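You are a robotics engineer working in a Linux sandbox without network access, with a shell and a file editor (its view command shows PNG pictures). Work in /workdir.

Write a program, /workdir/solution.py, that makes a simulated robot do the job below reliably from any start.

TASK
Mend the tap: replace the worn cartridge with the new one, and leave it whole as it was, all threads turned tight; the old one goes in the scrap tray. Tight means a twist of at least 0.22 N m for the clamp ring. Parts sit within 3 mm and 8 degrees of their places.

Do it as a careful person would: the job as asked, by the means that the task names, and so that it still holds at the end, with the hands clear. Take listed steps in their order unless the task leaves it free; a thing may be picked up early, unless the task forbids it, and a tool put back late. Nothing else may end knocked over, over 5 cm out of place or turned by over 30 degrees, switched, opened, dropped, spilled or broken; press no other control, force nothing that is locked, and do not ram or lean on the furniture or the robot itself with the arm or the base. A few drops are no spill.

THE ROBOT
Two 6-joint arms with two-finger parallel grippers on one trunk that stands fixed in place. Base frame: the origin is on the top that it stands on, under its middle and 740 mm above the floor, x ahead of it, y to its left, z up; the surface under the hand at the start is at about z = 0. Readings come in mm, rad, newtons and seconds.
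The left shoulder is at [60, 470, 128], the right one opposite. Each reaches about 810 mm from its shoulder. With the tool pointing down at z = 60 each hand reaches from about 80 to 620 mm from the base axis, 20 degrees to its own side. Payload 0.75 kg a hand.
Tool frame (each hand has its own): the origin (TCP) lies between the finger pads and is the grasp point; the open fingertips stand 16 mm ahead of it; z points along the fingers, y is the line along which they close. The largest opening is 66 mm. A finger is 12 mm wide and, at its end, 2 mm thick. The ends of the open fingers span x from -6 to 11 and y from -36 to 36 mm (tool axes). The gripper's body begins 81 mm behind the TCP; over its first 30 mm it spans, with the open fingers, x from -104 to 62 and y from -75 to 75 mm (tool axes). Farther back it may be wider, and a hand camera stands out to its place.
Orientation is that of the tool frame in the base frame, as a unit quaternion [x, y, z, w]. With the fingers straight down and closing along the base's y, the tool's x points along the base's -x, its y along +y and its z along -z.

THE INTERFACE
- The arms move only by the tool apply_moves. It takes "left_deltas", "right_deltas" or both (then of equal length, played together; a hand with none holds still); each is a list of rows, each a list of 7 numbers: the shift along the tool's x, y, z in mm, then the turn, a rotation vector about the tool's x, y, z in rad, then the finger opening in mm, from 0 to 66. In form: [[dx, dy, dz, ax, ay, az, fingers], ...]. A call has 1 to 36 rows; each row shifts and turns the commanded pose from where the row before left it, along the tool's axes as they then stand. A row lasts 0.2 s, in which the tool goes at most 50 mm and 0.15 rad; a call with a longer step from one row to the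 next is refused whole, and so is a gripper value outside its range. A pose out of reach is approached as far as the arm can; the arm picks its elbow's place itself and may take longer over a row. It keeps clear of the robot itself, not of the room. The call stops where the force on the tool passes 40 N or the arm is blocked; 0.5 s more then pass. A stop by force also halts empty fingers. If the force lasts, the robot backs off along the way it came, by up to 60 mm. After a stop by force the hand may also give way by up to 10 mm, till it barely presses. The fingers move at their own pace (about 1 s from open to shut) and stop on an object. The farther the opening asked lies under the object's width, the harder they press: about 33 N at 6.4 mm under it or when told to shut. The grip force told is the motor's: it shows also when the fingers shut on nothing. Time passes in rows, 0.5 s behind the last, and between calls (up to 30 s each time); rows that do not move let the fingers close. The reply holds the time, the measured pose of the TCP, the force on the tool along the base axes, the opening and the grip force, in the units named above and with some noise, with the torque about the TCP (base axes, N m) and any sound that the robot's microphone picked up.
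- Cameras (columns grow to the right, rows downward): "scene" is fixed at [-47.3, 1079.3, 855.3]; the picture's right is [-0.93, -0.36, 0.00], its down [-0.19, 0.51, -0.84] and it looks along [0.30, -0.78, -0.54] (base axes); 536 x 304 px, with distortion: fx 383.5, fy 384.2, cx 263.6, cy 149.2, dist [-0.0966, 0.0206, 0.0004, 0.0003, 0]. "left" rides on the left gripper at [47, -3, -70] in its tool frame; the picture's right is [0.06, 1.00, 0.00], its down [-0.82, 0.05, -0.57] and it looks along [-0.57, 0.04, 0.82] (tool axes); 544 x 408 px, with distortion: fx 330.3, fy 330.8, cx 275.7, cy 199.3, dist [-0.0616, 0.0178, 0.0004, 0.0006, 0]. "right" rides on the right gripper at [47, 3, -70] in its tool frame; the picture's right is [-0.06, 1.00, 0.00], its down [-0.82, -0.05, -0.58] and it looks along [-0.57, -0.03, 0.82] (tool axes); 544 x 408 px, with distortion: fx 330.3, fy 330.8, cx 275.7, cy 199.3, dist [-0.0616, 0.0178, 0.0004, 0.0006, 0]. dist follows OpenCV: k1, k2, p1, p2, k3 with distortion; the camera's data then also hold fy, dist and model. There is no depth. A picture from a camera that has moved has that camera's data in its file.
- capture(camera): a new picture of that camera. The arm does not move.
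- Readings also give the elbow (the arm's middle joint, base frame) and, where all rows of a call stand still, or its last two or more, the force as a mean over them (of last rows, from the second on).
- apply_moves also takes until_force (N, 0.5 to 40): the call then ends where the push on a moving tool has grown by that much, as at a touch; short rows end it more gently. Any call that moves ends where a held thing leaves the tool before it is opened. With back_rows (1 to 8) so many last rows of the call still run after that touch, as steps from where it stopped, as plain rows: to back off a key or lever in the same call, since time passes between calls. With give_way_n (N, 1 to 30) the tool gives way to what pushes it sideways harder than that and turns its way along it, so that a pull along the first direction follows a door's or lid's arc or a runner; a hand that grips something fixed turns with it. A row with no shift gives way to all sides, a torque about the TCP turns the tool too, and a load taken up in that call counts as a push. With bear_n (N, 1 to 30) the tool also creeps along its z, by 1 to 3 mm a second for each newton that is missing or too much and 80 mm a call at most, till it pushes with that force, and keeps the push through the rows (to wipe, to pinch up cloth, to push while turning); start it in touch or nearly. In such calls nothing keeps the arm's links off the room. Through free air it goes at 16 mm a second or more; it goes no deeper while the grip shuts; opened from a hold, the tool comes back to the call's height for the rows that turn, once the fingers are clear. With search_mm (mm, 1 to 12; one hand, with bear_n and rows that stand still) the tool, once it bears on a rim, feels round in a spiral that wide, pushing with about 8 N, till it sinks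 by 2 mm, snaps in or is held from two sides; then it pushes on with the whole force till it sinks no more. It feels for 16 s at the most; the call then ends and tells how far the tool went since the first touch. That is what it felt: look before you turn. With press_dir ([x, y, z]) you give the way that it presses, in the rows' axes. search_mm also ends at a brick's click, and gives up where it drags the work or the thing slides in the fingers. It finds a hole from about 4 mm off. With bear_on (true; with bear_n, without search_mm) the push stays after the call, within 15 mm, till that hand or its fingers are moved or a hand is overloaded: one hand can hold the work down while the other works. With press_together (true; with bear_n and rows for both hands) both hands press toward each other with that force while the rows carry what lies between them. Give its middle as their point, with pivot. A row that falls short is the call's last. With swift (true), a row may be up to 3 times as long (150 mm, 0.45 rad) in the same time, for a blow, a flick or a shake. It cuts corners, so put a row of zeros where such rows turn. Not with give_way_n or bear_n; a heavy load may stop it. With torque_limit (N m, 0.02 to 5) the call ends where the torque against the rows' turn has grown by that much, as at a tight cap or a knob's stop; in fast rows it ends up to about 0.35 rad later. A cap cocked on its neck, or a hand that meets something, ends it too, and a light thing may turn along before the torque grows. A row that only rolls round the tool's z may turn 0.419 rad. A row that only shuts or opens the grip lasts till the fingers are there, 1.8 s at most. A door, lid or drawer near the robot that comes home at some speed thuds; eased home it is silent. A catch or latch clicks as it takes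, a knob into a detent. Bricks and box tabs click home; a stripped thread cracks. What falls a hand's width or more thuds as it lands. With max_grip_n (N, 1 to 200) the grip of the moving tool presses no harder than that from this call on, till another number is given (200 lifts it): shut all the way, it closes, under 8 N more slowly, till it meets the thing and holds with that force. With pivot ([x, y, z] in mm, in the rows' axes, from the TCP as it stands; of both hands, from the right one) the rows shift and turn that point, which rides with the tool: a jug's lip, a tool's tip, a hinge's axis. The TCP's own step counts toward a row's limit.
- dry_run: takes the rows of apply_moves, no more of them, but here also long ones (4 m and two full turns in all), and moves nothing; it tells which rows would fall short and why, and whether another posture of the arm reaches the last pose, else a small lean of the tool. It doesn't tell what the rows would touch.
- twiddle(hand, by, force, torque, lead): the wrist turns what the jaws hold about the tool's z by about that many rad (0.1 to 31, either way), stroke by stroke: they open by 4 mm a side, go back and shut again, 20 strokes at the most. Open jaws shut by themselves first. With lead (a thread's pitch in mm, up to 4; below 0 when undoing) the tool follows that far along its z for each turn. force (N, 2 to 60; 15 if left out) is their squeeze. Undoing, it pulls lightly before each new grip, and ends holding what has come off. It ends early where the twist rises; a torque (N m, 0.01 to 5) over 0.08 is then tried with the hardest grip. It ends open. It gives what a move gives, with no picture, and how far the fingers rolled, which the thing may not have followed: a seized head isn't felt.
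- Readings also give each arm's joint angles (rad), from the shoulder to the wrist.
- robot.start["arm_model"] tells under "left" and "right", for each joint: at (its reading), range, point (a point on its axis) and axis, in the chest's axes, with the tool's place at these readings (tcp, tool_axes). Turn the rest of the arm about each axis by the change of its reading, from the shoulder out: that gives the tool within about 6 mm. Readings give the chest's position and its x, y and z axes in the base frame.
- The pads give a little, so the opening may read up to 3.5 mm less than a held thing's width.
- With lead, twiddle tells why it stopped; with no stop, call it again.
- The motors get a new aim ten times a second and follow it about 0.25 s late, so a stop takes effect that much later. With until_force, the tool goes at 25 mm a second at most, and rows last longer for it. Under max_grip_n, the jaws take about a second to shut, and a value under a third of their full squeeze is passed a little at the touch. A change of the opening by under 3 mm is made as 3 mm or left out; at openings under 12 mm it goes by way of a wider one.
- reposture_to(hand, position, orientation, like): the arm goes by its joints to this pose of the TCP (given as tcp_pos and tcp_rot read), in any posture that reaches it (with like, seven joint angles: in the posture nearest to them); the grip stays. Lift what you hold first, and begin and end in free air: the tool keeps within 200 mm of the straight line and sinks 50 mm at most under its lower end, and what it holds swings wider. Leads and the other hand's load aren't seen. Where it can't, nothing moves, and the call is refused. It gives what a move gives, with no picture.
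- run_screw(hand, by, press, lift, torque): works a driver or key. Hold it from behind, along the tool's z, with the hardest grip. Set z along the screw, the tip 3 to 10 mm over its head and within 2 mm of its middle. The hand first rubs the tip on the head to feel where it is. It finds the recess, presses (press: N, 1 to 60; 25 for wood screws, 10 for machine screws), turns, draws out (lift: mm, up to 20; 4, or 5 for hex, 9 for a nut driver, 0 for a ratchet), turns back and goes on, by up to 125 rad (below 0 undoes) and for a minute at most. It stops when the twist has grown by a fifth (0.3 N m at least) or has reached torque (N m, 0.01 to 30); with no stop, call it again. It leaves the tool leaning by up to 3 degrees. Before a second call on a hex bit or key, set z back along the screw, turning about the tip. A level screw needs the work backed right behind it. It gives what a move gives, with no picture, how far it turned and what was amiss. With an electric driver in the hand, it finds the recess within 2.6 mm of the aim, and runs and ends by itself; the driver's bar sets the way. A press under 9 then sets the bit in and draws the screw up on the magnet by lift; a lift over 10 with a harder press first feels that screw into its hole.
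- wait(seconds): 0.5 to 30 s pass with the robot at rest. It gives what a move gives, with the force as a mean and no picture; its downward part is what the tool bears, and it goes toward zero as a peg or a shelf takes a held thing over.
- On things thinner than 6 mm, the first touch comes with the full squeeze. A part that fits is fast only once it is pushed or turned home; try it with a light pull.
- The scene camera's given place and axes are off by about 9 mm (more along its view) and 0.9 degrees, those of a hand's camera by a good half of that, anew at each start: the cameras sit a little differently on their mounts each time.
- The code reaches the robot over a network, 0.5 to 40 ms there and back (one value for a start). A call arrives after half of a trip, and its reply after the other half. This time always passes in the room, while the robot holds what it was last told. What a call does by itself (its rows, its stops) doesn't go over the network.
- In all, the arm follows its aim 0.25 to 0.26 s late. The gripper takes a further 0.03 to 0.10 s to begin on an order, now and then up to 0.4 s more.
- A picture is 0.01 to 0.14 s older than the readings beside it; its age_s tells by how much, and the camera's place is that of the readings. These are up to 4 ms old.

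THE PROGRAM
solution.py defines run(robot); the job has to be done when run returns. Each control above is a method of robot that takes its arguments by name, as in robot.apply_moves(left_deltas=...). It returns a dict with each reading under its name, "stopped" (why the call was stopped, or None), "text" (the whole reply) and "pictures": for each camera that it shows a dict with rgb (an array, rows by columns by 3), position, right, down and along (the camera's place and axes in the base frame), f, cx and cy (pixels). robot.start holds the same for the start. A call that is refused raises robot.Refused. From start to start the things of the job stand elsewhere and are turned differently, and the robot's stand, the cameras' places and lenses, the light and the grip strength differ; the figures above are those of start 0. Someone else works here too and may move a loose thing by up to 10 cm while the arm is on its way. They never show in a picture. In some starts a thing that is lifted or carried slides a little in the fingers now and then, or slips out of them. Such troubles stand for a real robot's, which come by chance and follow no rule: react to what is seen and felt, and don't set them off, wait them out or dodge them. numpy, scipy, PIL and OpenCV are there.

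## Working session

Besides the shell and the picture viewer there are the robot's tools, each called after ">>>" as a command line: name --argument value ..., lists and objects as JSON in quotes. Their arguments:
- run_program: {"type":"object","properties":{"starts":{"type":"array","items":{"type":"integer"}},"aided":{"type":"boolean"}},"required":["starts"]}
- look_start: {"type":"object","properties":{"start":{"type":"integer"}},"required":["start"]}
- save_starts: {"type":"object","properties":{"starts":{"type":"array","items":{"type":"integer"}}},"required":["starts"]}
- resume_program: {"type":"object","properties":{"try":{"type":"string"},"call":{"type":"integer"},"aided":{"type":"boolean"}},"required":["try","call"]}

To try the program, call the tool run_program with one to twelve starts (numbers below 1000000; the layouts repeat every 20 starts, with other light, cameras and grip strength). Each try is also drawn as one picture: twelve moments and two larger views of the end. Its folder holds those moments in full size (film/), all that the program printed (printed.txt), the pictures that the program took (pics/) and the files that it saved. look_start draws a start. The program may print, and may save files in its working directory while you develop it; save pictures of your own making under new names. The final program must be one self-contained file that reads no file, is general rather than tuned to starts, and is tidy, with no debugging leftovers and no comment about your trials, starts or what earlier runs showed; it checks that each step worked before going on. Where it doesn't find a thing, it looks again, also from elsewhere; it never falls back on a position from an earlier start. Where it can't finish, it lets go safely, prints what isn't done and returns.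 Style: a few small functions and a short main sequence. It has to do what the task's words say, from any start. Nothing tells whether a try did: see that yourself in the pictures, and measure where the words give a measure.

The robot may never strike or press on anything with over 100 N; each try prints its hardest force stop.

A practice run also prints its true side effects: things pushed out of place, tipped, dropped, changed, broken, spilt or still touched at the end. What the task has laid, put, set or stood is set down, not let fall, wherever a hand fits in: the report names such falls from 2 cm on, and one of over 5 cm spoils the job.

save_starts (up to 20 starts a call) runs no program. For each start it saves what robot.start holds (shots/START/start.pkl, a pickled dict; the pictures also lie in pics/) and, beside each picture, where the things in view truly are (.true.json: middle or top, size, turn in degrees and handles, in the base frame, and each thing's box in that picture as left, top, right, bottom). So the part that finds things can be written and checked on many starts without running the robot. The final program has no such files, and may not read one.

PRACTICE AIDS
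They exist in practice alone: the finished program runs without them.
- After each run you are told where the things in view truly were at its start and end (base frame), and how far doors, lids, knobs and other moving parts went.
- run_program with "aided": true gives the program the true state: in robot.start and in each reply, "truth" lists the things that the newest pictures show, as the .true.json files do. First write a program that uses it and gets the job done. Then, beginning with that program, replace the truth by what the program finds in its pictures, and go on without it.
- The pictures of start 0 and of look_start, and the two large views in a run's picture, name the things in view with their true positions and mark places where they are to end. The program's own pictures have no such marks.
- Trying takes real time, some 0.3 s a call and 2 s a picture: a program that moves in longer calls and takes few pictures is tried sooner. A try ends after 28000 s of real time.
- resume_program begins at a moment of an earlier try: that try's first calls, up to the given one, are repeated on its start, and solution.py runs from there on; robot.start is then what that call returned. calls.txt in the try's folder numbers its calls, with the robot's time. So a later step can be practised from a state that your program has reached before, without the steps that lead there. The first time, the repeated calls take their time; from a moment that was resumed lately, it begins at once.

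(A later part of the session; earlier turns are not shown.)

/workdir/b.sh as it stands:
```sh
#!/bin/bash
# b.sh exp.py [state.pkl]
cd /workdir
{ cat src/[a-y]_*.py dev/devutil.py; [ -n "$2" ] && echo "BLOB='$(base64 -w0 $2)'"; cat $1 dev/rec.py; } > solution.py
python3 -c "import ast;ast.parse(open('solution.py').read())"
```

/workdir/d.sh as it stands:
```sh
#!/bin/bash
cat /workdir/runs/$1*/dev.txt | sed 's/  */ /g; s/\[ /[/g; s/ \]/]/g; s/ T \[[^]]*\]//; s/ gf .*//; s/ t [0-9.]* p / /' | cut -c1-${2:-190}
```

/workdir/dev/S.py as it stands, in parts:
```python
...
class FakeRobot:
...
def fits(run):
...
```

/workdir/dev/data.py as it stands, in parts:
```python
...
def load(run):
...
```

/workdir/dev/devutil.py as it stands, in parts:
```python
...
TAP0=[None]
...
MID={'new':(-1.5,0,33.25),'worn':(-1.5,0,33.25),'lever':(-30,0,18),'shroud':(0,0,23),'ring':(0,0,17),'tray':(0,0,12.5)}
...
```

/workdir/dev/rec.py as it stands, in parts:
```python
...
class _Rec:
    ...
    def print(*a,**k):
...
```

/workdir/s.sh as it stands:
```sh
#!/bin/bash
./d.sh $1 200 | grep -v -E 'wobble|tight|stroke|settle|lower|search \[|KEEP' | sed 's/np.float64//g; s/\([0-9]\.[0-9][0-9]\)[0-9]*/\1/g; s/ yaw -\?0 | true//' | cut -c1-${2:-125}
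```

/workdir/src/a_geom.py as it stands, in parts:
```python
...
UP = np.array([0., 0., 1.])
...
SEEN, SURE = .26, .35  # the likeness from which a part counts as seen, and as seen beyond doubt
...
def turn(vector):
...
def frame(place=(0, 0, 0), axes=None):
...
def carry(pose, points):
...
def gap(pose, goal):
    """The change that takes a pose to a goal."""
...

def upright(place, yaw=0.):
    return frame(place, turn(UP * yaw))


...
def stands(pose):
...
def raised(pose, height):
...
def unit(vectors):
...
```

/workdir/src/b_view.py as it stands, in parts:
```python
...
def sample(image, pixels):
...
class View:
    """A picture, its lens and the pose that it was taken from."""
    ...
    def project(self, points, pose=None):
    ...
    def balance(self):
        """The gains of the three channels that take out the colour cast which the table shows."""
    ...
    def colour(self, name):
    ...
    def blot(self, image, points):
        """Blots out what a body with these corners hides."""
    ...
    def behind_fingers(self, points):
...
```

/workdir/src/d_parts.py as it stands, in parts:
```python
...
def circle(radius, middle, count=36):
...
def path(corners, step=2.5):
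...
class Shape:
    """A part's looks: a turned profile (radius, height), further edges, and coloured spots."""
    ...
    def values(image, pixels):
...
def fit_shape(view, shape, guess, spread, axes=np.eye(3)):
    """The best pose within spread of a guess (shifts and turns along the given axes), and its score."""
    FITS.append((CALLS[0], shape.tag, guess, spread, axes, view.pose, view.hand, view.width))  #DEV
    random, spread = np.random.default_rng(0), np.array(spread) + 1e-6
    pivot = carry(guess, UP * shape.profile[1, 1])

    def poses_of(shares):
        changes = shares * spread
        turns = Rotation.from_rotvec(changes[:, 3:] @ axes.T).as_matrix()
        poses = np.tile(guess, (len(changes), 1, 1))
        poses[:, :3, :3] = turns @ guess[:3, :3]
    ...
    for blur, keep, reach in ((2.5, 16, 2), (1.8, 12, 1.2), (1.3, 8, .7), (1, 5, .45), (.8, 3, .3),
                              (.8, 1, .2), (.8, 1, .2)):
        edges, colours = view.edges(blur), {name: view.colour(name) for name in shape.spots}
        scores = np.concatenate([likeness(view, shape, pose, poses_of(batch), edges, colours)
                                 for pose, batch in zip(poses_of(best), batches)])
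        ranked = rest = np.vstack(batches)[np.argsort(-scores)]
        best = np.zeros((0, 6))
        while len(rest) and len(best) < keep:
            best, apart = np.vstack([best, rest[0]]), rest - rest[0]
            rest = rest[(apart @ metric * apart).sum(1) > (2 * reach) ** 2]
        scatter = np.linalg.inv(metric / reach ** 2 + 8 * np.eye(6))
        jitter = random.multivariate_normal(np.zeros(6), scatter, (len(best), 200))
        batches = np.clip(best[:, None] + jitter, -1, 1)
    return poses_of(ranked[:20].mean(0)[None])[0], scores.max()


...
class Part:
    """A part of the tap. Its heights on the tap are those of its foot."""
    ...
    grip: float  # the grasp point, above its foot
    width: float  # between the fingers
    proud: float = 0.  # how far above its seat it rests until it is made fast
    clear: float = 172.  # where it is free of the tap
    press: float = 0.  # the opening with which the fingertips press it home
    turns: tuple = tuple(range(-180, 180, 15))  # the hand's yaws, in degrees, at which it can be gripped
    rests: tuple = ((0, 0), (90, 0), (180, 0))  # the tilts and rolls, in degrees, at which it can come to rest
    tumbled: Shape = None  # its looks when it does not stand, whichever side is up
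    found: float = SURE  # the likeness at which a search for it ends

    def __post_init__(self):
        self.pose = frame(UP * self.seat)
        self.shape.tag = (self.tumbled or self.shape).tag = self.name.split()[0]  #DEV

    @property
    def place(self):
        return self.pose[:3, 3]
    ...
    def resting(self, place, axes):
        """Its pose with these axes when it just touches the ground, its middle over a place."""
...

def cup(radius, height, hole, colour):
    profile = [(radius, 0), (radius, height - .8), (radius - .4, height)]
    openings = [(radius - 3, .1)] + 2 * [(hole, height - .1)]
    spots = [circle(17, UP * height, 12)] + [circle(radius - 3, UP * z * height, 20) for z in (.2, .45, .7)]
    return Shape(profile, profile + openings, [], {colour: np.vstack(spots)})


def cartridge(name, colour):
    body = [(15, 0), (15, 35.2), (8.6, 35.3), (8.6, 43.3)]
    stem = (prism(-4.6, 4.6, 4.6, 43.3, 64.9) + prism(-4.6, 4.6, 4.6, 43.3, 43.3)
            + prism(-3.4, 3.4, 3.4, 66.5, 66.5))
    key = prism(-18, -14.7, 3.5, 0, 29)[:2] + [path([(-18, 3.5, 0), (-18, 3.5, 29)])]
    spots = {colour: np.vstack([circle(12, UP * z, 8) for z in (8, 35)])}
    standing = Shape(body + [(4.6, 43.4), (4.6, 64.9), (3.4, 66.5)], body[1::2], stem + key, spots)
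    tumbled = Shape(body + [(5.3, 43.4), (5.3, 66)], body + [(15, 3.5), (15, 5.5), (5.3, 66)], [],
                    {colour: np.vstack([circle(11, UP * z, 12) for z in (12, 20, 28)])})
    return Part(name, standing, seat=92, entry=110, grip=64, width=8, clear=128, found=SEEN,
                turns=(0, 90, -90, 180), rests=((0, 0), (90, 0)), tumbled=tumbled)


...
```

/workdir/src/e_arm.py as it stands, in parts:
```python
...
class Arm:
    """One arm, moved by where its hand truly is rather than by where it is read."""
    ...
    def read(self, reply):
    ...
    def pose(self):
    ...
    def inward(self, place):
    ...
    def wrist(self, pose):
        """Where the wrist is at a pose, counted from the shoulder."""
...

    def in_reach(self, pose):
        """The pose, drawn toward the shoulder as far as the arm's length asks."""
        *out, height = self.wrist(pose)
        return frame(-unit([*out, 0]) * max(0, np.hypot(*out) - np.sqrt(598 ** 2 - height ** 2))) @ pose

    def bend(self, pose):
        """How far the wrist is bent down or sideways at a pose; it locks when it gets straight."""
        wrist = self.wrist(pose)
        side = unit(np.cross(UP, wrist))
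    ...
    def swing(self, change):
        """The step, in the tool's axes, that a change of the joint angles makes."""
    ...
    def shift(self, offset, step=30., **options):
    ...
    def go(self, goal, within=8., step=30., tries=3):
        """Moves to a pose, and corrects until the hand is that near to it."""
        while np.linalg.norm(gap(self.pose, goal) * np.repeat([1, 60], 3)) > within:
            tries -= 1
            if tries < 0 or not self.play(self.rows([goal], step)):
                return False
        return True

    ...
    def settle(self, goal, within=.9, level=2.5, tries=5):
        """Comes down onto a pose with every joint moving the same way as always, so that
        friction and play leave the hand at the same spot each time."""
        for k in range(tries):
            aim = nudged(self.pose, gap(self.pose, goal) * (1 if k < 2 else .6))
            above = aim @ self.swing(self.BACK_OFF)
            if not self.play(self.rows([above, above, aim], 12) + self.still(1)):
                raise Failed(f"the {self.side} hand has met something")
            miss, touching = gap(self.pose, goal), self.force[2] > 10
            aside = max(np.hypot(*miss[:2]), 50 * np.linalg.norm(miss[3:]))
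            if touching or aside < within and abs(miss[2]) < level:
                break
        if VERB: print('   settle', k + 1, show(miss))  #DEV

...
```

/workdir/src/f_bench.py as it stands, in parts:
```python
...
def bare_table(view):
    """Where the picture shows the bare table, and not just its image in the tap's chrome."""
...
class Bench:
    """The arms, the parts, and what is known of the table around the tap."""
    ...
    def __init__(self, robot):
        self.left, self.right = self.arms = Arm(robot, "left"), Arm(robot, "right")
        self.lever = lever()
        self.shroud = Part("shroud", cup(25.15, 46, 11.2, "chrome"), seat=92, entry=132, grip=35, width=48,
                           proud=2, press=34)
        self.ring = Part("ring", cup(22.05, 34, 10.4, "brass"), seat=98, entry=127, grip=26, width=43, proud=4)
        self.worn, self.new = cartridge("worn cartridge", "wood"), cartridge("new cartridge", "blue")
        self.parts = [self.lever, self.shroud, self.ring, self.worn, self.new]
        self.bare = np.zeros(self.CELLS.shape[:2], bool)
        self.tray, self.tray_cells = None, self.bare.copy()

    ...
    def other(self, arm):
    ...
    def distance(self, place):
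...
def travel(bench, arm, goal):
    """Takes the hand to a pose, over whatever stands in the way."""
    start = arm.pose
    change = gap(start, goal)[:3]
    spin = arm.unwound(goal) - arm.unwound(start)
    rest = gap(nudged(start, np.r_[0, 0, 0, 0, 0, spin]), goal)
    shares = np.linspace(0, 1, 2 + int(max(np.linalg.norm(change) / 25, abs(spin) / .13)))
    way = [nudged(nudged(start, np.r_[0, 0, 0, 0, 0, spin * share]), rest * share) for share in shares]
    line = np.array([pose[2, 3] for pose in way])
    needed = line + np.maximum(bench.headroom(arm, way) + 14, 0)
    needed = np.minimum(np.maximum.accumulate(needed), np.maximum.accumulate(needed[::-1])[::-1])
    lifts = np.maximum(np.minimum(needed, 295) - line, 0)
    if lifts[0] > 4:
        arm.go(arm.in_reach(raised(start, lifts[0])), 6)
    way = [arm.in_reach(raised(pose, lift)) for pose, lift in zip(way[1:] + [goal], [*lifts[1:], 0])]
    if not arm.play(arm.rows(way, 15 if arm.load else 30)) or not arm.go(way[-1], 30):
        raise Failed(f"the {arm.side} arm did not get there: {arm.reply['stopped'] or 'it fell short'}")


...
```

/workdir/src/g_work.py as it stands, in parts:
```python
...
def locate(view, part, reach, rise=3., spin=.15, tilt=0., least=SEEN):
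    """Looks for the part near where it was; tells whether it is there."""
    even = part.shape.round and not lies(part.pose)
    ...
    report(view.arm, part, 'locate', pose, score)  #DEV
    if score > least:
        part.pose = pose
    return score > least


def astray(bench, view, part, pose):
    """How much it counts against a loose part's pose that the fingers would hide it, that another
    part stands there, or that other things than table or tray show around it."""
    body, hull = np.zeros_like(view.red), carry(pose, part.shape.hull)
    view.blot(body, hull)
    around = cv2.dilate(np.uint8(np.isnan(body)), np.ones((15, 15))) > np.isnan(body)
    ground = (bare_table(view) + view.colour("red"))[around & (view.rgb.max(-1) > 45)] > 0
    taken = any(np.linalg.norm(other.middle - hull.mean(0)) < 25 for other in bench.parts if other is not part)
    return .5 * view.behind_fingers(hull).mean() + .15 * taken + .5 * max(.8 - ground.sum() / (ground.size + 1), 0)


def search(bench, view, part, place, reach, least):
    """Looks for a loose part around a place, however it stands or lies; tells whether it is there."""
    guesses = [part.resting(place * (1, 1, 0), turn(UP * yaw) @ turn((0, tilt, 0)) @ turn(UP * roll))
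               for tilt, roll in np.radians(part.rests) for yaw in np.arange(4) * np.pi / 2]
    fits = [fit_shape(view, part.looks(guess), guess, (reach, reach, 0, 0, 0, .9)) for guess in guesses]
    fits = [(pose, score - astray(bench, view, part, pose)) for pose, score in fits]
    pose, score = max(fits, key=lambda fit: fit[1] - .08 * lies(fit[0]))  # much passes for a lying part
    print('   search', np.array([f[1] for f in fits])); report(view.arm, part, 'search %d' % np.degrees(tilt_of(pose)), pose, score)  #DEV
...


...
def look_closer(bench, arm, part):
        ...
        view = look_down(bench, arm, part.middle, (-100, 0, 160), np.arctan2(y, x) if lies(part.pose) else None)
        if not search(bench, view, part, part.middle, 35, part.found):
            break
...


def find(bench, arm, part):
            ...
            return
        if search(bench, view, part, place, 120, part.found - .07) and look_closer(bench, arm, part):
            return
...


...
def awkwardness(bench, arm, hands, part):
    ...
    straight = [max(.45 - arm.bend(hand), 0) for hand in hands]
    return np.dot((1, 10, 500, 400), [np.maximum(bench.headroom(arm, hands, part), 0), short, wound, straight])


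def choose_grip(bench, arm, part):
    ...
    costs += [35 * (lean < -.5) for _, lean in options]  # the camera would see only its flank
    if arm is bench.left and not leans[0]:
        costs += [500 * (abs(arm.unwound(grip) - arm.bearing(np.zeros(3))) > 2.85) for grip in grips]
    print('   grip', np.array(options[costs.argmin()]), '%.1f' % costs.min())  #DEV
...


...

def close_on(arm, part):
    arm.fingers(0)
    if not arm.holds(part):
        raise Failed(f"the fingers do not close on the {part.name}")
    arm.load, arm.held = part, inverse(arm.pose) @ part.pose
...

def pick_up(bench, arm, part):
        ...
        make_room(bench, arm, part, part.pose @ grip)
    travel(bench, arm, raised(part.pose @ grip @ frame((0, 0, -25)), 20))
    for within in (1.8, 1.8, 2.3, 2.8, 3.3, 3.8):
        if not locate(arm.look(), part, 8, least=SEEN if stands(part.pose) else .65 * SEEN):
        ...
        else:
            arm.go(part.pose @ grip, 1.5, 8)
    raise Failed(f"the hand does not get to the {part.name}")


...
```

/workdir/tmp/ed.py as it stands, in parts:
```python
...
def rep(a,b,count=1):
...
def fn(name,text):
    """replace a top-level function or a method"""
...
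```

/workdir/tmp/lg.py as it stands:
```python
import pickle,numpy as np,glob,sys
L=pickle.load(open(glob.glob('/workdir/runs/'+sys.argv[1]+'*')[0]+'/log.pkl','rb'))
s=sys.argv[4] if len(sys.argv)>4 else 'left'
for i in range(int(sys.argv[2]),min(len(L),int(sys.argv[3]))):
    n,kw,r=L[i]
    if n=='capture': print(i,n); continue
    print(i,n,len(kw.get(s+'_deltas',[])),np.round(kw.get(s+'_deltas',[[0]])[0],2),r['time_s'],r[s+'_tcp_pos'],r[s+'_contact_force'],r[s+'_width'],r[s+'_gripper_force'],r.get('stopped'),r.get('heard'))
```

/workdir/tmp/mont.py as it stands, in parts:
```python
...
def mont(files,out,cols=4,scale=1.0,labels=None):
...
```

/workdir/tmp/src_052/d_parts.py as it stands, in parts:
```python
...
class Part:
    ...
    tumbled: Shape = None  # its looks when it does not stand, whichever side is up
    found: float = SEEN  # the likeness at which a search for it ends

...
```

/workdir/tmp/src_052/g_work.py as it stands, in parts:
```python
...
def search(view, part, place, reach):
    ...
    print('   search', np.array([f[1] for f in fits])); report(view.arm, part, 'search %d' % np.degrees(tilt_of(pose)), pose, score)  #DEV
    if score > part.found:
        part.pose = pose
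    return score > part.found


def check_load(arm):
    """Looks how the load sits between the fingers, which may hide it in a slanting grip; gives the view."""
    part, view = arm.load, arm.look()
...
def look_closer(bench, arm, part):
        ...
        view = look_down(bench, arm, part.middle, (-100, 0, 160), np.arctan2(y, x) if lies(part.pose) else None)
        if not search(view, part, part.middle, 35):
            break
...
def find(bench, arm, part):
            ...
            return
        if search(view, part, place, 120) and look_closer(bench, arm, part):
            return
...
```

View /workdir/tmp/a.png

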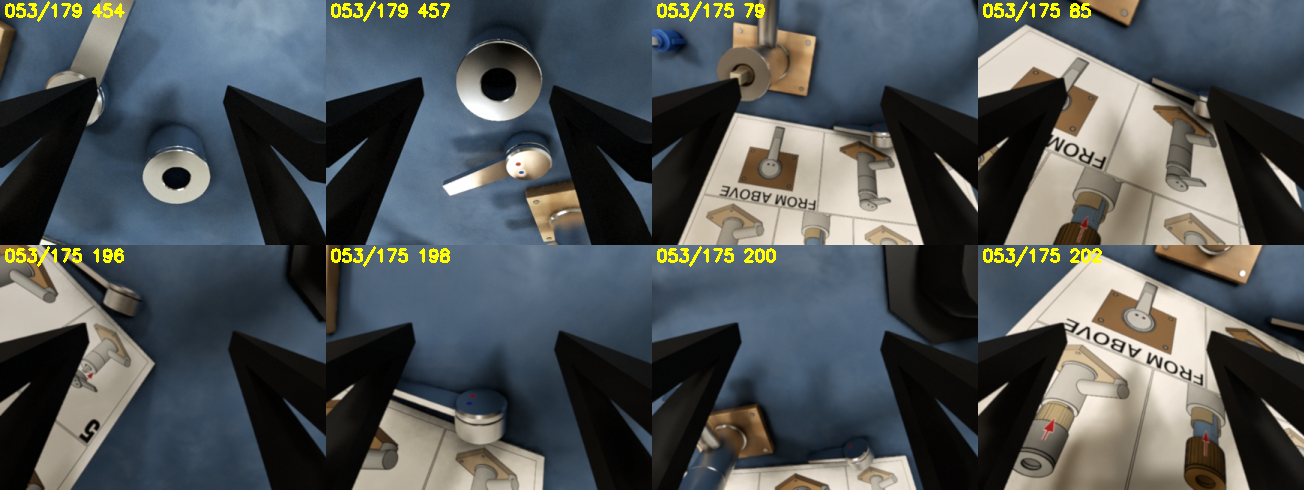

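```bash
cd /workdir; cat > tmp/sw.py <<'EOF'
import sys; sys.path.insert(0,'/workdir/dev')
from S import *
L=pickle.load(open('/workdir/runs/053_start179/log.pkl','rb'))
a=Arm(FakeRobot(L[0][2]),'left')
for i,(n,kw,r) in enumerate(L):
    if n=='apply_moves' and 'left_deltas' in kw and r['left_tcp_pos'][2]<135 and (i%14==0 or i in(456,458)):
        a.read(r); tip=frame((0,0,16)); g=gap(a.pose@tip,a.pose@a.swing(a.BACK_OFF)@tip); inw=a.inward(a.place)
        print(i,a.place,'tip shift: inward %.1f side %.1f up %.1f'%(g[:3]@inw,g[:3]@np.cross(UP,inw),g[2]), 'reach %.0f'%a.distance(a.place))
print(np.array(L[458][1]['left_deltas']))
EOF
python3 tmp/sw.py; grep -l 'passed its limit' runs/0[34]*/dev.txt; grep -h -B4 'passed its limit' runs/04[78]*/dev.txt | cut -c1-130 | head -20
```

```text
70 [269.1 233.4  63.4] tip shift: inward -8.7 side -1.3 up 28.5 reach 316
112 [273.  322.1 108.3] tip shift: inward -5.1 side -2.5 up 25.6 reach 260
126 [266.1 323.4 125.9] tip shift: inward -3.5 side -2.9 up 25.3 reach 253
140 [299.4 101.  123.6] tip shift: inward -2.0 side -0.1 up 37.7 reach 440
154 [299.9 100.1 127.5] tip shift: inward -1.6 side -0.1 up 37.7 reach 441
182 [363.8 231.3  24.4] tip shift: inward -11.7 side 0.3 up 33.2 reach 387
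210 [193.2   0.3  63.8] tip shift: inward -6.1 side 0.8 up 40.5 reach 488
322 [364.6 229.7  27.8] tip shift: inward -11.4 side 0.3 up 33.4 reach 388
336 [303.9 100.  134.5] tip shift: inward -0.9 side -0.1 up 37.9 reach 443
350 [299.  101.2 122.4] tip shift: inward -2.1 side -0.1 up 37.6 reach 440
364 [300.8 100.6 121.6] tip shift: inward -2.1 side -0.1 up 37.7 reach 441
392 [273.3 320.4  26.5] tip shift: inward -20.0 side 7.0 up 29.0 reach 261
406 [278.2 323.4  34.5] tip shift: inward -7.4 side -5.3 up 20.7 reach 263
434 [266.2 324.6  31.4] tip shift: inward -18.5 side 7.7 up 26.7 reach 253
448 [275.2 322.8  33.3] tip shift: inward -9.2 side -4.8 up 22.0 reach 261
456 [267.4 325.6  74.9] tip shift: inward -8.3 side -2.3 up 24.6 reach 253
458 [278.5 318.2  63.2] tip shift: inward -9.6 side -1.4 up 25.6 reach 266
532 [423.  237.5  79.2] tip shift: inward -7.3 side 0.5 up 38.4 reach 431
560 [206.6 192.4  78.9] tip shift: inward -5.8 side -1.5 up 27.1 reach 314
[[-2.11  6.37  8.02 -0.05  0.    0.   66.  ]
 [-2.13  5.96  8.33 -0.05  0.    0.   66.  ]
 [ 0.    0.    0.    0.    0.    0.   66.  ]
 [-0.02 -2.81  8.1   0.02 -0.    0.   66.  ]
 [ 0.01 -2.62  8.16  0.02 -0.    0.   66.  ]
 [ 0.03 -2.42  8.22  0.02 -0.    0.   66.  ]
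 [ 0.    0.    0.    0.    0.    0.   66.  ]]
runs/036_start132/dev.txt
runs/047_start3052/dev.txt
[151] BRING ring to_table
[157]    locate ring l 0.45 [ -1.4   1.4 104.5] tilt [0.7 2.7] ERR [-0.2  1.2  0.5] yaw 0 | true tilt 6 
[162]    stroke l t 242.2 p [ -0.48   0.42 125.  ] tilt [-0.16 -0.35] yaw 165.4 F [ 1.5  0.6 -0.9] T [-0.32 -0.15  0.03] w 42.3 gf
[167]    stroke l t 256.2 p [ -1.54   0.31 126.82] tilt [ 0.1  -0.16] yaw 165.4 F [ 1.3 -3.4  1.2] T [0.39 0.06 0.03] w 42.6 gf 32
[168]       !! stopped in row 12 (left hand): the force on the tool passed its limit at 52 N (the readings are from after the 
--
[400]    held ring l 0.52 [-62.7 217.   78. ] tilt [-0.1  6.6] ERR [-4.7 -1.1 -2.1] yaw -0 | true tilt 7 hand [-11.9  -0.4  19.6]
[400]    ground table 0 72
[402]    held ring l 0.55 [-70.9 202.   32.3] tilt [4.6 9.2] ERR [-4.5 -1.2 -2. ] yaw -0 | true tilt 10 hand [-12.   -0.3  19.6]
[402]    ground table 0 6
[405]       !! stopped in row 8 (left hand): the force on the tool passed its limit at 40 N (the readings are from after the  
```

```bash
cd /workdir; sed -i 's/FITS.append((CALLS\[0\], shape.tag, guess, spread, axes, view.pose, view.hand, view.width))/FITS.append((CALLS[0], shape.tag, guess, spread, axes, view.pose, view.hand, view.width))/' src/d_parts.py; cat > tmp/ud0.py <<'EOF'
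import sys; sys.path.insert(0,'/workdir/dev')
from S import *
tag=sys.argv[1]; out=[]
for d in sorted(glob.glob('/workdir/runs/%s_*'%tag)):
    F=fits(d.split('/')[-1]); seen=set(); log,P=load(d); tap=pickle.load(open(d+'/fits.pkl','rb'))[1]
    G={c:View(p,np.eye(4),None,66,np.ones(3)).balance() for c in('left','right') for p in [q for q in P if q['cam']==c][:1]}
    for f in F:
        if f['held'] or f['call'] in seen or f['spread'][0]<9: continue
        seen.add(f['call']); p=f['p']; v=View(p,*f['args'],G[p['cam']]); th={}
        for t in p['truth']:
            for n in MID:
                if n in t['name'] and 'centre' in t and n!='tray':
                    c=np.array(t['centre'])-tap; px=v.project(c)
                    th[n]=(c,t['tilt'],bool(30<px[0]<514 and 30<px[1]<378 and not v.behind_fingers(circle(15,c)).any()))
        q={k:p[k] for k in('f','fy','cx','cy','dist')}; q['png']=cv2.imencode('.png',p['rgb'])[1]
        if any(v_[2] and v_[0][2]<60 for v_ in th.values()) or f['call']%5==0: out.append(dict(id=d[-3:]+':%d'%f['call'],p=q,args=f['args']+(G[p['cam']],),th=th,name=f['name'],reach=f['spread'][0]))
for k in range(0,len(out),100): pickle.dump(out[k:k+100],open('/workdir/tmp/ds_%s_%d.pkl'%(tag,k),'wb'))
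print(len(out))
for n in('shroud','ring','lever','new','worn'):
    print(n,[(lo,sum(1 for o in out if n in o['th'] and o['th'][n][2] and o['th'][n][0][2]<60 and lo<=o['th'][n][1]<hi)) for lo,hi in((0,5),(85,95),(170,181))])
EOF
python3 tmp/ud0.py 053; cat >> dev/S.py <<'EOF'
def dataset(tag='*'):
    out=[o for f in sorted(glob.glob('/workdir/tmp/ds_%s_*.pkl'%tag)) for o in pickle.load(open(f,'rb'))]
    return out
def view_of(o): return View(dict(o['p'],rgb=cv2.imdecode(o['p']['png'],1)),*o['args'])
def new_bench(): return Bench(FakeRobot(pickle.load(open('/workdir/shots/1/start.pkl','rb'))))
def crop(v,c,r=45,n=150):
    px=v.project(c); s=330*r/np.linalg.norm(c-v.pose[:3,3]); M=np.array([[n/2/s,0,n/2-px[0]*n/2/s],[0,n/2/s,n/2-px[1]*n/2/s]])
    return cv2.warpAffine(np.clip(v.rgb,0,255).astype(np.uint8)[:,:,::-1],M,(n,n),flags=cv2.INTER_CUBIC)
EOF
cat > tmp/ud1.py <<'EOF'
import sys; sys.path.insert(0,'/workdir/dev')
from S import *
D=dataset(); ims=[];lab=[]
for lo,hi in((170,181),(0,5)):
    L=[o for o in D if 'shroud' in o['th'] and o['th']['shroud'][2] and o['th']['shroud'][0][2]<60 and lo<=o['th']['shroud'][1]<hi]
    for o in L[::max(1,len(L)//16)][:16]: ims.append(crop(view_of(o),o['th']['shroud'][0])); lab.append(o['id'])
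mont(ims,'/workdir/tmp/a.png',8,1,lab)
EOF
python3 tmp/ud1.py
```

```text
374
shroud [(0, 26), (85, 56), (170, 16)]
ring [(0, 9), (85, 0), (170, 0)]
lever [(0, 93), (85, 48), (170, 12)]
new [(0, 82), (85, 0), (170, 0)]
worn [(0, 9), (85, 0), (170, 0)]
```

View /workdir/tmp/a.png

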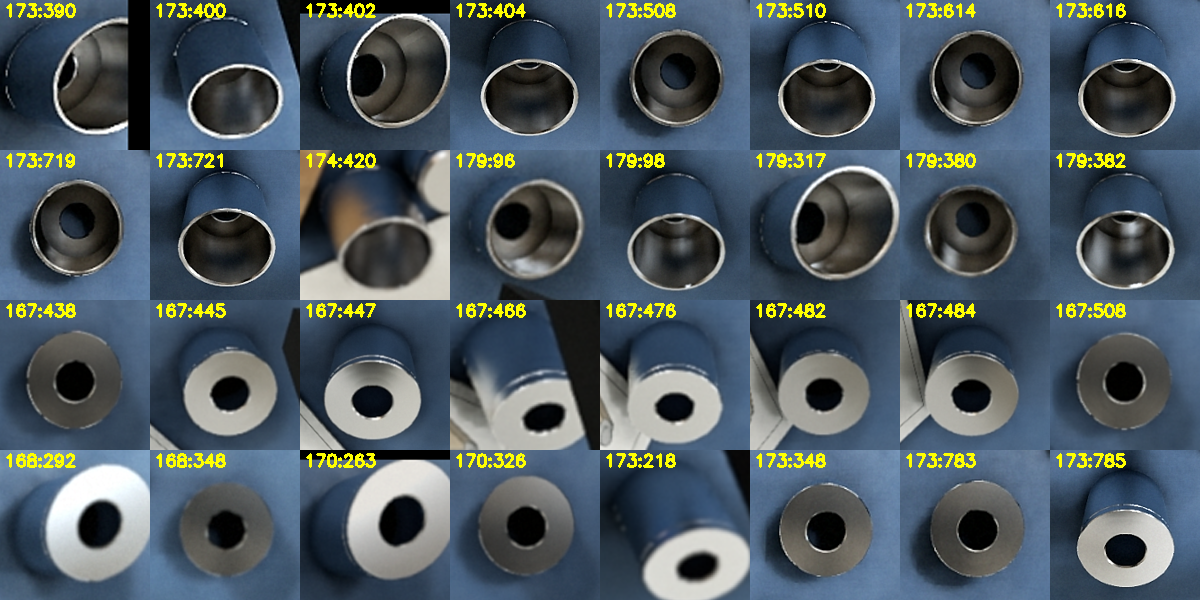

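```bash
cd /workdir; cat > tmp/ud2.py <<'EOF'
import sys; sys.path.insert(0,'/workdir/dev')
from S import *
from multiprocessing import Pool
cv2.setNumThreads(1)
D=[o for o in dataset() if 'shroud' in o['th'] and o['th']['shroud'][2] and o['th']['shroud'][0][2]<60]
def cup2(wall,w,hw):
    radius,height,hole=25.15,46,11.2
    profile = [(radius, 0), (radius, height - .8), (radius - .4, height)]
    openings = w*[(radius - wall, .1)] + hw * [(hole, height - .1)]
    spots = [circle(17, UP * height, 12)] + [circle(radius - 3, UP * z * height, 20) for z in (.2, .45, .7)]
    return Part('shroud',Shape(profile, profile + openings, [], {'chrome': np.vstack(spots)}),0,0,0,0)
V=[(3,1,2),(2,1,2),(1.6,1,2),(2,2,2),(1.6,2,2)]
parts=[cup2(*v) for v in V]
def job(o):
    v=view_of(o); c,t,_=o['th']['shroud']; r=[]
    for p in parts:
        r.append([fit_shape(v,p.shape,p.resting(c*(1,1,0),turn((0,a,0))),(8,8,0,0,0,0))[1] for a in(0,np.pi)])
    return o['id'],t,np.linalg.norm(c-v.pose[:3,3]),np.array(r)
R=Pool(2).map(job,[o for o in D if not 20<o['th']['shroud'][1]<170])
for i,t,d,r in R:
    if t>170: print(i,'%d'%d,r[0,0].round(2),r[:,1],r[:,1]-r[:,0])
U=np.array([r for i,t,d,r in R if t<20]); print('upright min',U[:,:,0].min(0),'med',np.median(U[:,:,0],0),'margin',(U[:,:,0]-U[:,:,1]).min(0))
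EOF
OMP_NUM_THREADS=1 python3 tmp/ud2.py
```

```text
173:390 351 0.22 [0.23 0.25 0.28 0.29 0.25] [0.01 0.04 0.06 0.07 0.03]
173:400 341 0.23 [0.38 0.36 0.31 0.33 0.33] [0.15 0.12 0.08 0.09 0.1 ]
173:402 257 0.3 [0.33 0.33 0.31 0.35 0.38] [0.04 0.03 0.02 0.06 0.08]
173:404 178 0.32 [0.32 0.35 0.36 0.38 0.37] [-0.    0.03  0.04  0.06  0.05]
173:508 252 0.33 [0.46 0.35 0.32 0.37 0.38] [ 0.12  0.01 -0.02  0.03  0.04]
173:510 181 0.39 [0.34 0.42 0.4  0.45 0.42] [-0.04  0.03  0.02  0.07  0.04]
173:614 253 0.33 [0.44 0.32 0.31 0.34 0.36] [ 0.11 -0.02 -0.03  0.01  0.03]
173:616 176 0.39 [0.37 0.42 0.37 0.35 0.38] [-0.02  0.02 -0.02 -0.04 -0.01]
173:719 256 0.34 [0.44 0.34 0.31 0.37 0.35] [ 0.1  -0.   -0.03  0.03  0.01]
173:721 176 0.37 [0.37 0.43 0.4  0.45 0.41] [-0.    0.06  0.03  0.08  0.04]
174:420 346 0.2 [0.37 0.34 0.33 0.4  0.37] [0.18 0.14 0.13 0.21 0.17]
179:96 350 0.34 [0.49 0.43 0.39 0.44 0.4 ] [0.14 0.08 0.04 0.1  0.05]
179:98 178 0.43 [0.41 0.41 0.46 0.52 0.46] [-0.01 -0.02  0.03  0.1   0.03]
179:317 273 0.41 [0.52 0.5  0.44 0.5  0.43] [0.11 0.1  0.04 0.09 0.02]
179:380 258 0.34 [0.4  0.35 0.34 0.4  0.37] [0.06 0.02 0.   0.07 0.04]
179:382 173 0.42 [0.4  0.47 0.44 0.49 0.36] [-0.02  0.05  0.02  0.07 -0.06]
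upright min [0.37 0.37 0.37 0.37 0.37] med [0.5  0.5  0.5  0.49 0.49] margin [ 0.05  0.04 -0.01  0.08  0.03]
```

```bash
cd /workdir; cat > tmp/ud3.py <<'EOF'
import sys; sys.path.insert(0,'/workdir/dev')
from S import *
B=new_bench(); ims=[];lab=[]
for p in(B.shroud,B.ring):
    n=p.name; D=[o for o in dataset() if n in o['th'] and o['th'][n][2] and o['th'][n][0][2]<60 and not 20<o['th'][n][1]<160]; R=[]
    for o in D:
        v=view_of(o); c,t,_=o['th'][n]
        pose,s=fit_shape(v,p.shape,p.resting(c*(1,1,0),np.eye(3)),(8,8,0,0,0,0))
        hole, top = [sample(v.red, v.project(carry(pose, circle(r, UP * p.shape.height)))) for r in (6, 16)]
        R.append((t,np.nanmedian(hole)/np.nanmedian(top),np.nanmean(hole)/np.nanpercentile(top,20),np.linalg.norm(c-v.pose[:3,3])))
        if n=='ring': ims.append(crop(v,c)); lab.append(o['id'])
    R=np.array(R)
    for k in(1,2): print(n,'up',np.sort(R[R[:,0]<20,k])[-10:],'down',np.sort(R[R[:,0]>20,k])[:16])
mont(ims[:24],'/workdir/tmp/a.png',8,1,lab)
EOF
OMP_NUM_THREADS=1 python3 tmp/ud3.py
```

```text
shroud up [0.02 0.02 0.02 0.02 0.02 0.02 0.02 0.02 0.03 0.03] down [0.47 0.51 0.56 0.7  0.72 0.73 0.77 0.79 0.79 0.8  0.82 0.86 0.88 0.88 0.9  0.91]
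shroud up [0.03 0.03 0.03 0.03 0.03 0.03 0.03 0.03 0.04 0.05] down [0.77 0.93 0.96 0.97 0.97 1.01 1.01 1.02 1.06 1.09 1.1  1.12 1.13 1.19 1.34 1.41]
ring up [0.01 0.01 0.01 0.01 0.01 0.01 0.01 0.01 0.02] down []
ring up [0.01 0.01 0.02 0.02 0.02 0.02 0.02 0.04 0.08] down []
```

```bash
cd /workdir; cat > tmp/ss.py <<'EOF'
import re,glob,pickle,sys,numpy as np,collections
R=collections.defaultdict(list)
for d in sorted(glob.glob('/workdir/runs/%s_*'%sys.argv[1])):
    reach={f[0]:f[3][0] for f in pickle.load(open(d+'/fits.pkl','rb'))[0]}
    for l in open(d+'/dev.txt'):
        m=re.match(r'\[(\d+)\] +search (\d+) (\w+) [lr] (\S+) .*ERR \[(.*?)\].*true tilt (\d+)',l)
        if m:
            e=np.linalg.norm(np.array(m[5].split(),float)[:2]); ok=e<(14 if m[3]!='lever' else 25)
            kind='FP' if not ok else 'TP' if abs(int(m[2])-int(m[6]))<30 else 'wrongtilt'
            R[(m[3],'close' if reach[int(m[1])]<50 else 'wide',kind)].append((float(m[4]),d[-3:]+':'+m[1]))
for k in sorted(R):
    L=sorted(R[k],reverse=k[2]!='TP'); print(*k,len(L),' '.join('%.2f(%s)'%x if i<3 else '%.2f'%x[0] for i,x in enumerate(L[:12])))
EOF
python3 tmp/ss.py 053; ./s.sh 053_start178 | awk -F'[][]' '$2>=455 && $2<=476' | grep -v room| head -14; python3 tmp/lg.py 053_start176 333 338 | cut -c1-150;  python3 tmp/lg.py 053_start170 429 434 right| cut -c1-150
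```

```text
lever close FP 5 0.31(167:72) 0.20(175:245) 0.16(175:137) 0.10 0.08
lever close TP 30 0.24(175:99) 0.25(175:207) 0.26(175:184) 0.27 0.28 0.33 0.35 0.37 0.38 0.39 0.40 0.40
lever close wrongtilt 1 0.18(175:219)
lever wide FP 119 0.32(175:147) 0.31(175:135) 0.30(167:70) 0.29 0.28 0.26 0.26 0.26 0.26 0.26 0.25 0.25
lever wide TP 30 0.23(175:91) 0.24(175:227) 0.24(175:85) 0.31 0.33 0.34 0.36 0.39 0.41 0.41 0.43 0.43
lever wide wrongtilt 5 0.33(178:98) 0.32(179:523) 0.22(174:67) 0.22 0.21
shroud close FP 12 0.24(179:418) 0.24(175:684) 0.23(173:394) 0.22 0.21 0.18 0.17 0.04 0.00 -0.02 -0.05 -0.13
shroud close TP 34 0.36(178:415) 0.36(178:449) 0.38(176:344) 0.39 0.40 0.40 0.40 0.40 0.41 0.41 0.41 0.42
shroud close wrongtilt 4 0.44(179:98) 0.43(173:616) 0.40(173:510) 0.36
shroud wide FP 214 0.40(175:688) 0.37(174:334) 0.35(175:682) 0.34 0.33 0.31 0.31 0.29 0.29 0.29 0.29 0.29
shroud wide TP 37 0.10(175:722) 0.15(175:712) 0.25(174:145) 0.35 0.35 0.36 0.36 0.36 0.37 0.38 0.41 0.42
shroud wide wrongtilt 3 0.28(173:396) 0.19(174:147) 0.13(167:476)
[456] locate shroud l 0.42 [-24.9 214.9 22.8] tilt [-5.3 57.1] ERR [-3. 0.8 -2.2] tilt 90 
[460] locate shroud l 0.42 [-24.8 214.9 22.8] tilt [-5.3 57.1] ERR [-3. 0.8 -2.2] tilt 90 
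[464] locate shroud l 0.40 [-24.8 215.2 23.1] tilt [-5.7 57.] ERR [-3.1 1.1 -1.9] tilt 90 
[468] locate shroud l 0.41 [-24.7 215.1 23.1] tilt [-5.8 57.] ERR [-3. 1. -1.9] tilt 90 
[472] locate shroud l 0.42 [-25. 214.9 22.9] tilt [-5.1 57.1] ERR [-3.1 0.9 -2.1] tilt 90 
[475] Trying again: the hand does not get to the shroud.
[475] BRING shroud to_tap
333 apply_moves 2 [ 0.  0.  0.  0.  0.  0. 66.] 896.5 [143.3, 392.6, 142.5] [0.9, -4.6, 3.9] 65.7 0.0 None None
334 apply_moves 11 [-5.33e+00  8.00e-02 -2.98e+00 -1.00e-02 -1.10e-01 -1.00e-02  6.60e+01] 899.4 [117.5, 355.0, 117.5] [-0.2, 0.6, 5.3] 65.7 0.0 None 
335 apply_moves 2 [ 1.357e+01  4.550e+00  1.540e+01 -1.000e-02 -0.000e+00  0.000e+00
  6.600e+01] 900.1 [117.5, 355.0, 117.4] [0.3, -0.4, 5.9] 65.7 0.0 None None
336 apply_moves 2 [ 1.354e+01  4.550e+00  1.537e+01 -1.000e-02 -0.000e+00  0.000e+00
  6.600e+01] 900.9 [117.5, 355.0, 117.4] [-0.3, 1.0, 4.9] 65.7 0.1 None None
337 apply_moves 2 [ 1.354e+01  4.550e+00  1.537e+01 -1.000e-02 -0.000e+00  0.000e+00
  6.600e+01] 901.6 [117.5, 355.0, 117.4] [0.2, 0.6, 5.5] 65.7 0.0 None None
429 capture
430 apply_moves 8 [ 7.630e+00 -1.872e+01  1.303e+01  2.000e-02  0.000e+00 -7.000e-02
  6.600e+01] 848.5 [76.8, -387.8, 130.6] [1.1, 6.2, 1.8] 65.9 0.0 None None
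431 apply_moves 3 [ 1.189e+01 -1.130e+01  1.248e+01  2.000e-02  0.000e+00 -6.000e-02
  6.600e+01] 849.3 [76.8, -387.9, 130.5] [1.2, 5.6, 2.4] 65.9 0.0 None None
432 apply_moves 3 [ 1.187e+01 -1.127e+01  1.244e+01  2.000e-02  0.000e+00 -6.000e-02
  6.600e+01] 850.0 [76.8, -387.9, 130.5] [1.3, 6.5, 2.4] 65.9 0.0 None None
433 apply_moves 3 [ 1.187e+01 -1.127e+01  1.244e+01  2.000e-02  0.000e+00 -6.000e-02
  6.600e+01] 850.7 [76.8, -387.9, 130.5] [1.1, 5.7, 2.2] 65.9 0.0 None None
```

```bash
cd /workdir; sed -i 's/^import pickle,numpy as np,glob,sys/import pickle,numpy as np,glob,sys;np.set_printoptions(suppress=True,linewidth=200)/' tmp/lg.py; python3 tmp/lg.py 053_start178 452 466 | cut -c1-150; ./s.sh 053_start178 | awk -F'[][]' '$2>=445 && $2<=453' | grep -E 'grip|room lever'; ./s.sh 053_start179 | grep -A7 'grip \[' | grep -c locate; for r in 167 173 175 179; do ./s.sh 053_start$r | grep -E 'grip \[|room lever' | grep -A1 -v -E ' -?0\. ?\]|room' | cut -c1-34 | tr '\n' ' '; echo; done
```

```text
452 capture
453 apply_moves 6 [ 2.23  1.19  7.01 -0.   -0.    0.   66.  ] 743.0 [230.4, 346.4, 41.9] [1.2, 1.2, 3.3] 66.0 0.0 None None
454 apply_moves 1 [ 3.45 -0.99  5.74  0.    0.01  0.   66.  ] 743.8 [230.4, 346.4, 41.9] [0.6, 2.2, 6.2] 66.0 0.0 None None
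455 apply_moves 1 [ 3.45 -0.99  5.74  0.    0.01  0.   66.  ] 744.5 [230.4, 346.4, 41.9] [1.4, 1.5, 4.7] 66.0 0.1 None None
456 capture
457 apply_moves 1 [ 3.06 -0.96  5.92  0.01  0.01  0.01 66.  ] 745.7 [230.4, 346.4, 41.9] [0.6, 2.0, 4.6] 66.0 0.0 None None
458 apply_moves 1 [ 3.06 -0.96  5.92  0.01  0.01  0.01 66.  ] 746.5 [230.4, 346.4, 41.9] [1.8, 2.0, 4.6] 66.0 0.1 None None
459 apply_moves 1 [ 3.06 -0.96  5.92  0.01  0.01  0.01 66.  ] 747.2 [230.4, 346.4, 41.9] [0.8, 2.0, 4.8] 66.0 0.0 None None
460 capture
461 apply_moves 1 [ 3.02 -0.95  5.94  0.01  0.01  0.01 66.  ] 748.5 [230.4, 346.4, 41.9] [2.0, 1.0, 4.6] 66.0 0.0 None None
462 apply_moves 1 [ 3.02 -0.93  5.94  0.    0.01  0.01 66.  ] 749.2 [230.4, 346.4, 41.9] [0.8, 1.0, 5.1] 66.0 0.0 None None
463 apply_moves 1 [ 3.02 -0.93  5.94  0.    0.01  0.01 66.  ] 749.9 [230.4, 346.4, 41.9] [0.3, 1.7, 5.0] 66.0 0.1 None None
464 capture
465 apply_moves 1 [ 3.06 -1.12  5.5   0.    0.01  0.   66.  ] 751.1 [230.4, 346.4, 41.9] [0.3, 1.8, 4.9] 66.0 0.1 None None
[450] grip [-3.14 0.87] 76.3
[450] room lever 3.48 [3.48]
25
[87] grip [1.4 2.35] 217.4 [87] room lever -9.11 [-9.11] [113] grip [1.4 1.42] 115.0 [113] room lever -14.03 [-14.04] -- [485] grip [-3.14 0.3] 27.1 [509] grip [-0.26 0.] 0.3 
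[722] grip [0. 2.44] 195.3 [722] room lever -6.41 [-9.81] [754] grip [-3.14 0.87] 72.8 [754] room lever -11.65 [-15.06] -- [860] grip [1.4 2.95] 265.4 [860] room lever -10.93 [-10.93] [889] grip [1.4 2.35] 217.4 [889] room lever -9.10 [-9.11] [925] grip [1.4 1.42] 115.0 [925] room lever -14.03 [-14.04] [958] grip [1.4 -2.35] 252.4 [958] room lever -5.65 [-5.65] [987] grip [-1.4 1.42] 115.0 [987] room lever -14.03 [-14.04] 
[326] grip [-1.4 1.42] 115.0 [326] room lever -14.03 [-14.04] -- [729] grip [-3.14 0.87] 81.0 [729] room lever 8.18 [8.18] 
[383] grip [-0.26 2.44] 195.6 [383] room lever -9.81 [-9.81] [427] grip [-3.14 0.87] 72.8 [427] room lever -15.06 [-15.06] -- [532] grip [1.4 1.42] 149.7 [532] room lever 34.70 [34.71] 
```

```bash
cd /workdir; python3 -c "
import pickle
L=pickle.load(open('runs/053_start178/log.pkl','rb'))
print(L[454][2]['text']); print(L[0][2]['arm_model']['left']['range'])
"; ./s.sh 053_start178 | awk -F'[][]' '$2>=508 && $2<=530' | grep -v room | head
```

```text
time_s: 743.8
left_tcp_pos: [230.4, 346.4, 41.9]
left_tcp_rot: [0.613, 0.705, -0.231, 0.271]
left_contact_force: [0.6, 2.2, 6.2]
left_ft_torque: [-0.12, 0.14, -0.23]
left_width: 66.0
left_gripper_force: 0.0
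left_joint angles: [-0.051, -0.284, 0.0, 2.791, 1.037, 0.876, -2.274]
left_elbow: [32.9, 469.0, 433.2]
left hand out of reach, approached as far as the arm can: row 1 (row 1: the arm would meet the robot's body; short by 7.0 mm and 0.0 rad)
right_tcp_pos: [197.1, -261.1, 272.0]
right_tcp_rot: [0.001, 1.0, -0.019, 0.017]
right_contact_force: [0.8, 2.0, 0.6]
right_ft_torque: [0.05, 0.02, 0.04]
right_width: 65.6
right_gripper_force: 0.1
right_joint angles: [1.03, -0.342, 0.0, 1.775, -0.049, 1.724, 1.023]
right_elbow: [37.0, -507.9, 430.9]
left joints allow a turn about the tool's z of: [0.0, -1.92]
chest position: [-0.2, -0.0, 128.0]
chest axes: [[1.0, 0.0, 0.0], [0.0, 1.0, 0.0], [0.0, 0.0, 1.0]]
[[-3.05433, 3.05433], [-1.81514, 1.22173], [0.0, 0.0], [0.03491, 3.10669], [-3.05433, 3.05433], [-1.8326, 2.19911], [-3.05433, 3.05433]]
[508] Trying again: the hand does not get to the shroud.
[508] BRING shroud to_tap
[513] search 89 shroud l 0.49 [-20. 257.5 25.2] tilt [4. -57.2] ERR [5.6 -2.5 0.2] tilt 90 
[515] search 90 shroud l 0.40 [-22.9 215.3 25.2] tilt [-5.8 57.] ERR [-1.3 1.2 0.2] tilt 90 
[516] grip [-3.14 0.87] 76.3
[518] locate shroud l 0.40 [-24.3 215.3 22.5] tilt [-6.4 56.9] ERR [-2.8 1.1 -2.5] tilt 90 
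[522] locate shroud l 0.45 [-24.9 215.1 23.3] tilt [-5.7 57.] ERR [-3.2 0.9 -1.7] tilt 90 
[526] locate shroud l 0.46 [-24.8 215. 23.3] tilt [-6. 57.] ERR [-3.2 0.9 -1.7] tilt 90 
[530] locate shroud l 0.44 [-24.9 214.8 23.1] tilt [-5.4 57.] ERR [-3.1 0.6 -1.9] tilt 90 
```

```bash
cd /workdir/tmp && cat > e55.py <<'EOF'
from ed import *
fn('in_reach','''
    def in_reach(self, pose):
        """The pose, shifted toward the shoulder or away from it as far as the arm's build asks."""
        pose = frame(-self.inward(pose[:3, 3]) * max(150 - self.distance(pose[:3, 3]), 0)) @ pose
        *out, height = self.wrist(pose)
        limits = np.sqrt(np.maximum(np.square([170, 598]) - height ** 2, 0))
        return frame(unit([*out, 0]) * (np.clip(np.hypot(*out), *limits) - np.hypot(*out))) @ pose
''')
rep('''            above = aim @ self.swing(self.BACK_OFF)
''','''            back = self.swing(self.BACK_OFF)
            slant = carry(back, (0, 0, 16))[1]  # much of it would bring a fingertip down on the work
            above = aim @ frame((0, np.clip(slant, -3, 3) - slant, 0)) @ back
''')
fn('astray','''
def astray(bench, view, part, pose):
    """How much it counts against a loose part's pose that the fingers would hide it, that another
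    part stands there, or that other things than table or tray show around it."""
    body, hull = np.zeros_like(view.red), carry(pose, part.shape.hull)
    view.blot(body, hull)
    around = cv2.dilate(np.uint8(np.isnan(body)), np.ones((15, 15))) > np.isnan(body)
    ground = (bare_table(view) + view.colour("red"))[around & (view.rgb.max(-1) > 45)] > 0
    taken = any(np.linalg.norm(other.middle - hull.mean(0)) < 25 for other in bench.parts if other is not part)
    return .5 * (view.behind_fingers(hull).mean() + .3 * taken + max(.8 - ground.sum() / (ground.size + 1), 0))


def lacks_hole(view, part, pose):
    """Whether a cup would stand at this pose without showing the dark hole in its top."""
    hole, top = [np.median(sample(view.red, view.project(carry(pose, circle(radius, UP * part.shape.height)))))
                 for radius in (6, 16)]
    return part.shape.round and stands(pose) and hole > .3 * top
''')
rep('def search(bench, view, part, place, reach, least):','def search(bench, view, part, place, reach):')
rep('''    fits = [(pose, score - astray(bench, view, part, pose)) for pose, score in fits]
''','''    fits = [(pose, score - astray(bench, view, part, pose) - .15 * lacks_hole(view, part, pose))
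            for pose, score in fits]
''')
rep('''#DEV
    if score > least:
        part.pose = pose
    return score > least


def check_load''','''#DEV
    if score > part.found:
        part.pose = pose
    return score > part.found


def check_load''')
rep('part.middle, 35, part.found)','part.middle, 35)')
rep('place, 120, part.found - .07)','place, 120)')
rep('found: float = SURE  #','found: float = SEEN  #')
rep('clear=128, found=SEEN,','clear=128, found=.2,')
rep('''def cup(radius, height, hole, colour):''','''def cup(radius, height, wall, hole, colour):''')
rep('''openings = [(radius - 3, .1)] + 2 * [(hole, height - .1)]''','''openings = 2 * [(radius - wall, .1), (hole, height - .1)]''')
rep('''cup(25.15, 46, 11.2, "chrome")''','''cup(25.15, 46, 2, 11.2, "chrome")''')
rep('''cup(22.05, 34, 10.4, "brass")''','''cup(22.05, 34, 3, 10.4, "brass")''')
rep('np.dot((1, 10, 500, 400)','np.dot((3, 10, 500, 400)')
rep('''        self.pose = frame(UP * self.seat)
''','''        self.pose, self.tried = frame(UP * self.seat), []  # the hand's poses at grips that came to nothing
''')
rep('''    if arm is bench.left and not leans[0]:
''','''    for tried in part.tried:
        costs += [100 * (apart(hand, tried) < 15) for hand in hands]
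    if arm is bench.left and not leans[0]:
''')
rep('''def upright(place''','''def apart(pose, goal):
    """How far a pose is from a goal, in mm; a degree counts for about one."""
    return np.linalg.norm(gap(pose, goal) * np.repeat([1, 60], 3))


def upright(place''')
rep('''while np.linalg.norm(gap(self.pose, goal) * np.repeat([1, 60], 3)) > within:''','''while apart(self.pose, goal) > within:''')
rep('''            best, apart = np.vstack([best, rest[0]]), rest - rest[0]
            rest = rest[(apart @ metric * apart).sum(1)''','''            best, off = np.vstack([best, rest[0]]), rest - rest[0]
            rest = rest[(off @ metric * off).sum(1)''')
rep('''    travel(bench, arm, raised(part.pose @ grip @ frame((0, 0, -25)), 20))
''','''    part.tried.append(part.pose @ grip)
    travel(bench, arm, raised(part.pose @ grip @ frame((0, 0, -25)), 20))
''')
rep('''            close_on(arm, part)
            arm.shift(UP * 50, 12)
''','''            close_on(arm, part)
            part.tried.clear()
            arm.shift(UP * 50, 12)
''')
rep('''        else:
            arm.go(part.pose @ grip, 1.5, 8)
''','''        elif not arm.go(part.pose @ grip, 1.5, 6) and arm.reply["stopped"]:
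            break
''')
EOF
python3 e55.py && cd .. && cat > dev/surv.py <<'EOF'
VERB=True
def bring(bench,step,part):
    for a in bench.arms:
        print('RESULT',a.side,len(a.sightings))
    import builtins; T=bench.left.robot
    builtins.print('sight',[len(a.sightings) for a in bench.arms],'taperr',[(a.errors[:2]-TAP0[0][:2]).round(1).tolist() for a in bench.arms])
    globals()['withdraw']=lambda *a:0
    globals()['bring']=lambda *a:0
    globals()['keep']=lambda *a:0
EOF
./b.sh dev/v.py
```

```text
(no output)
```

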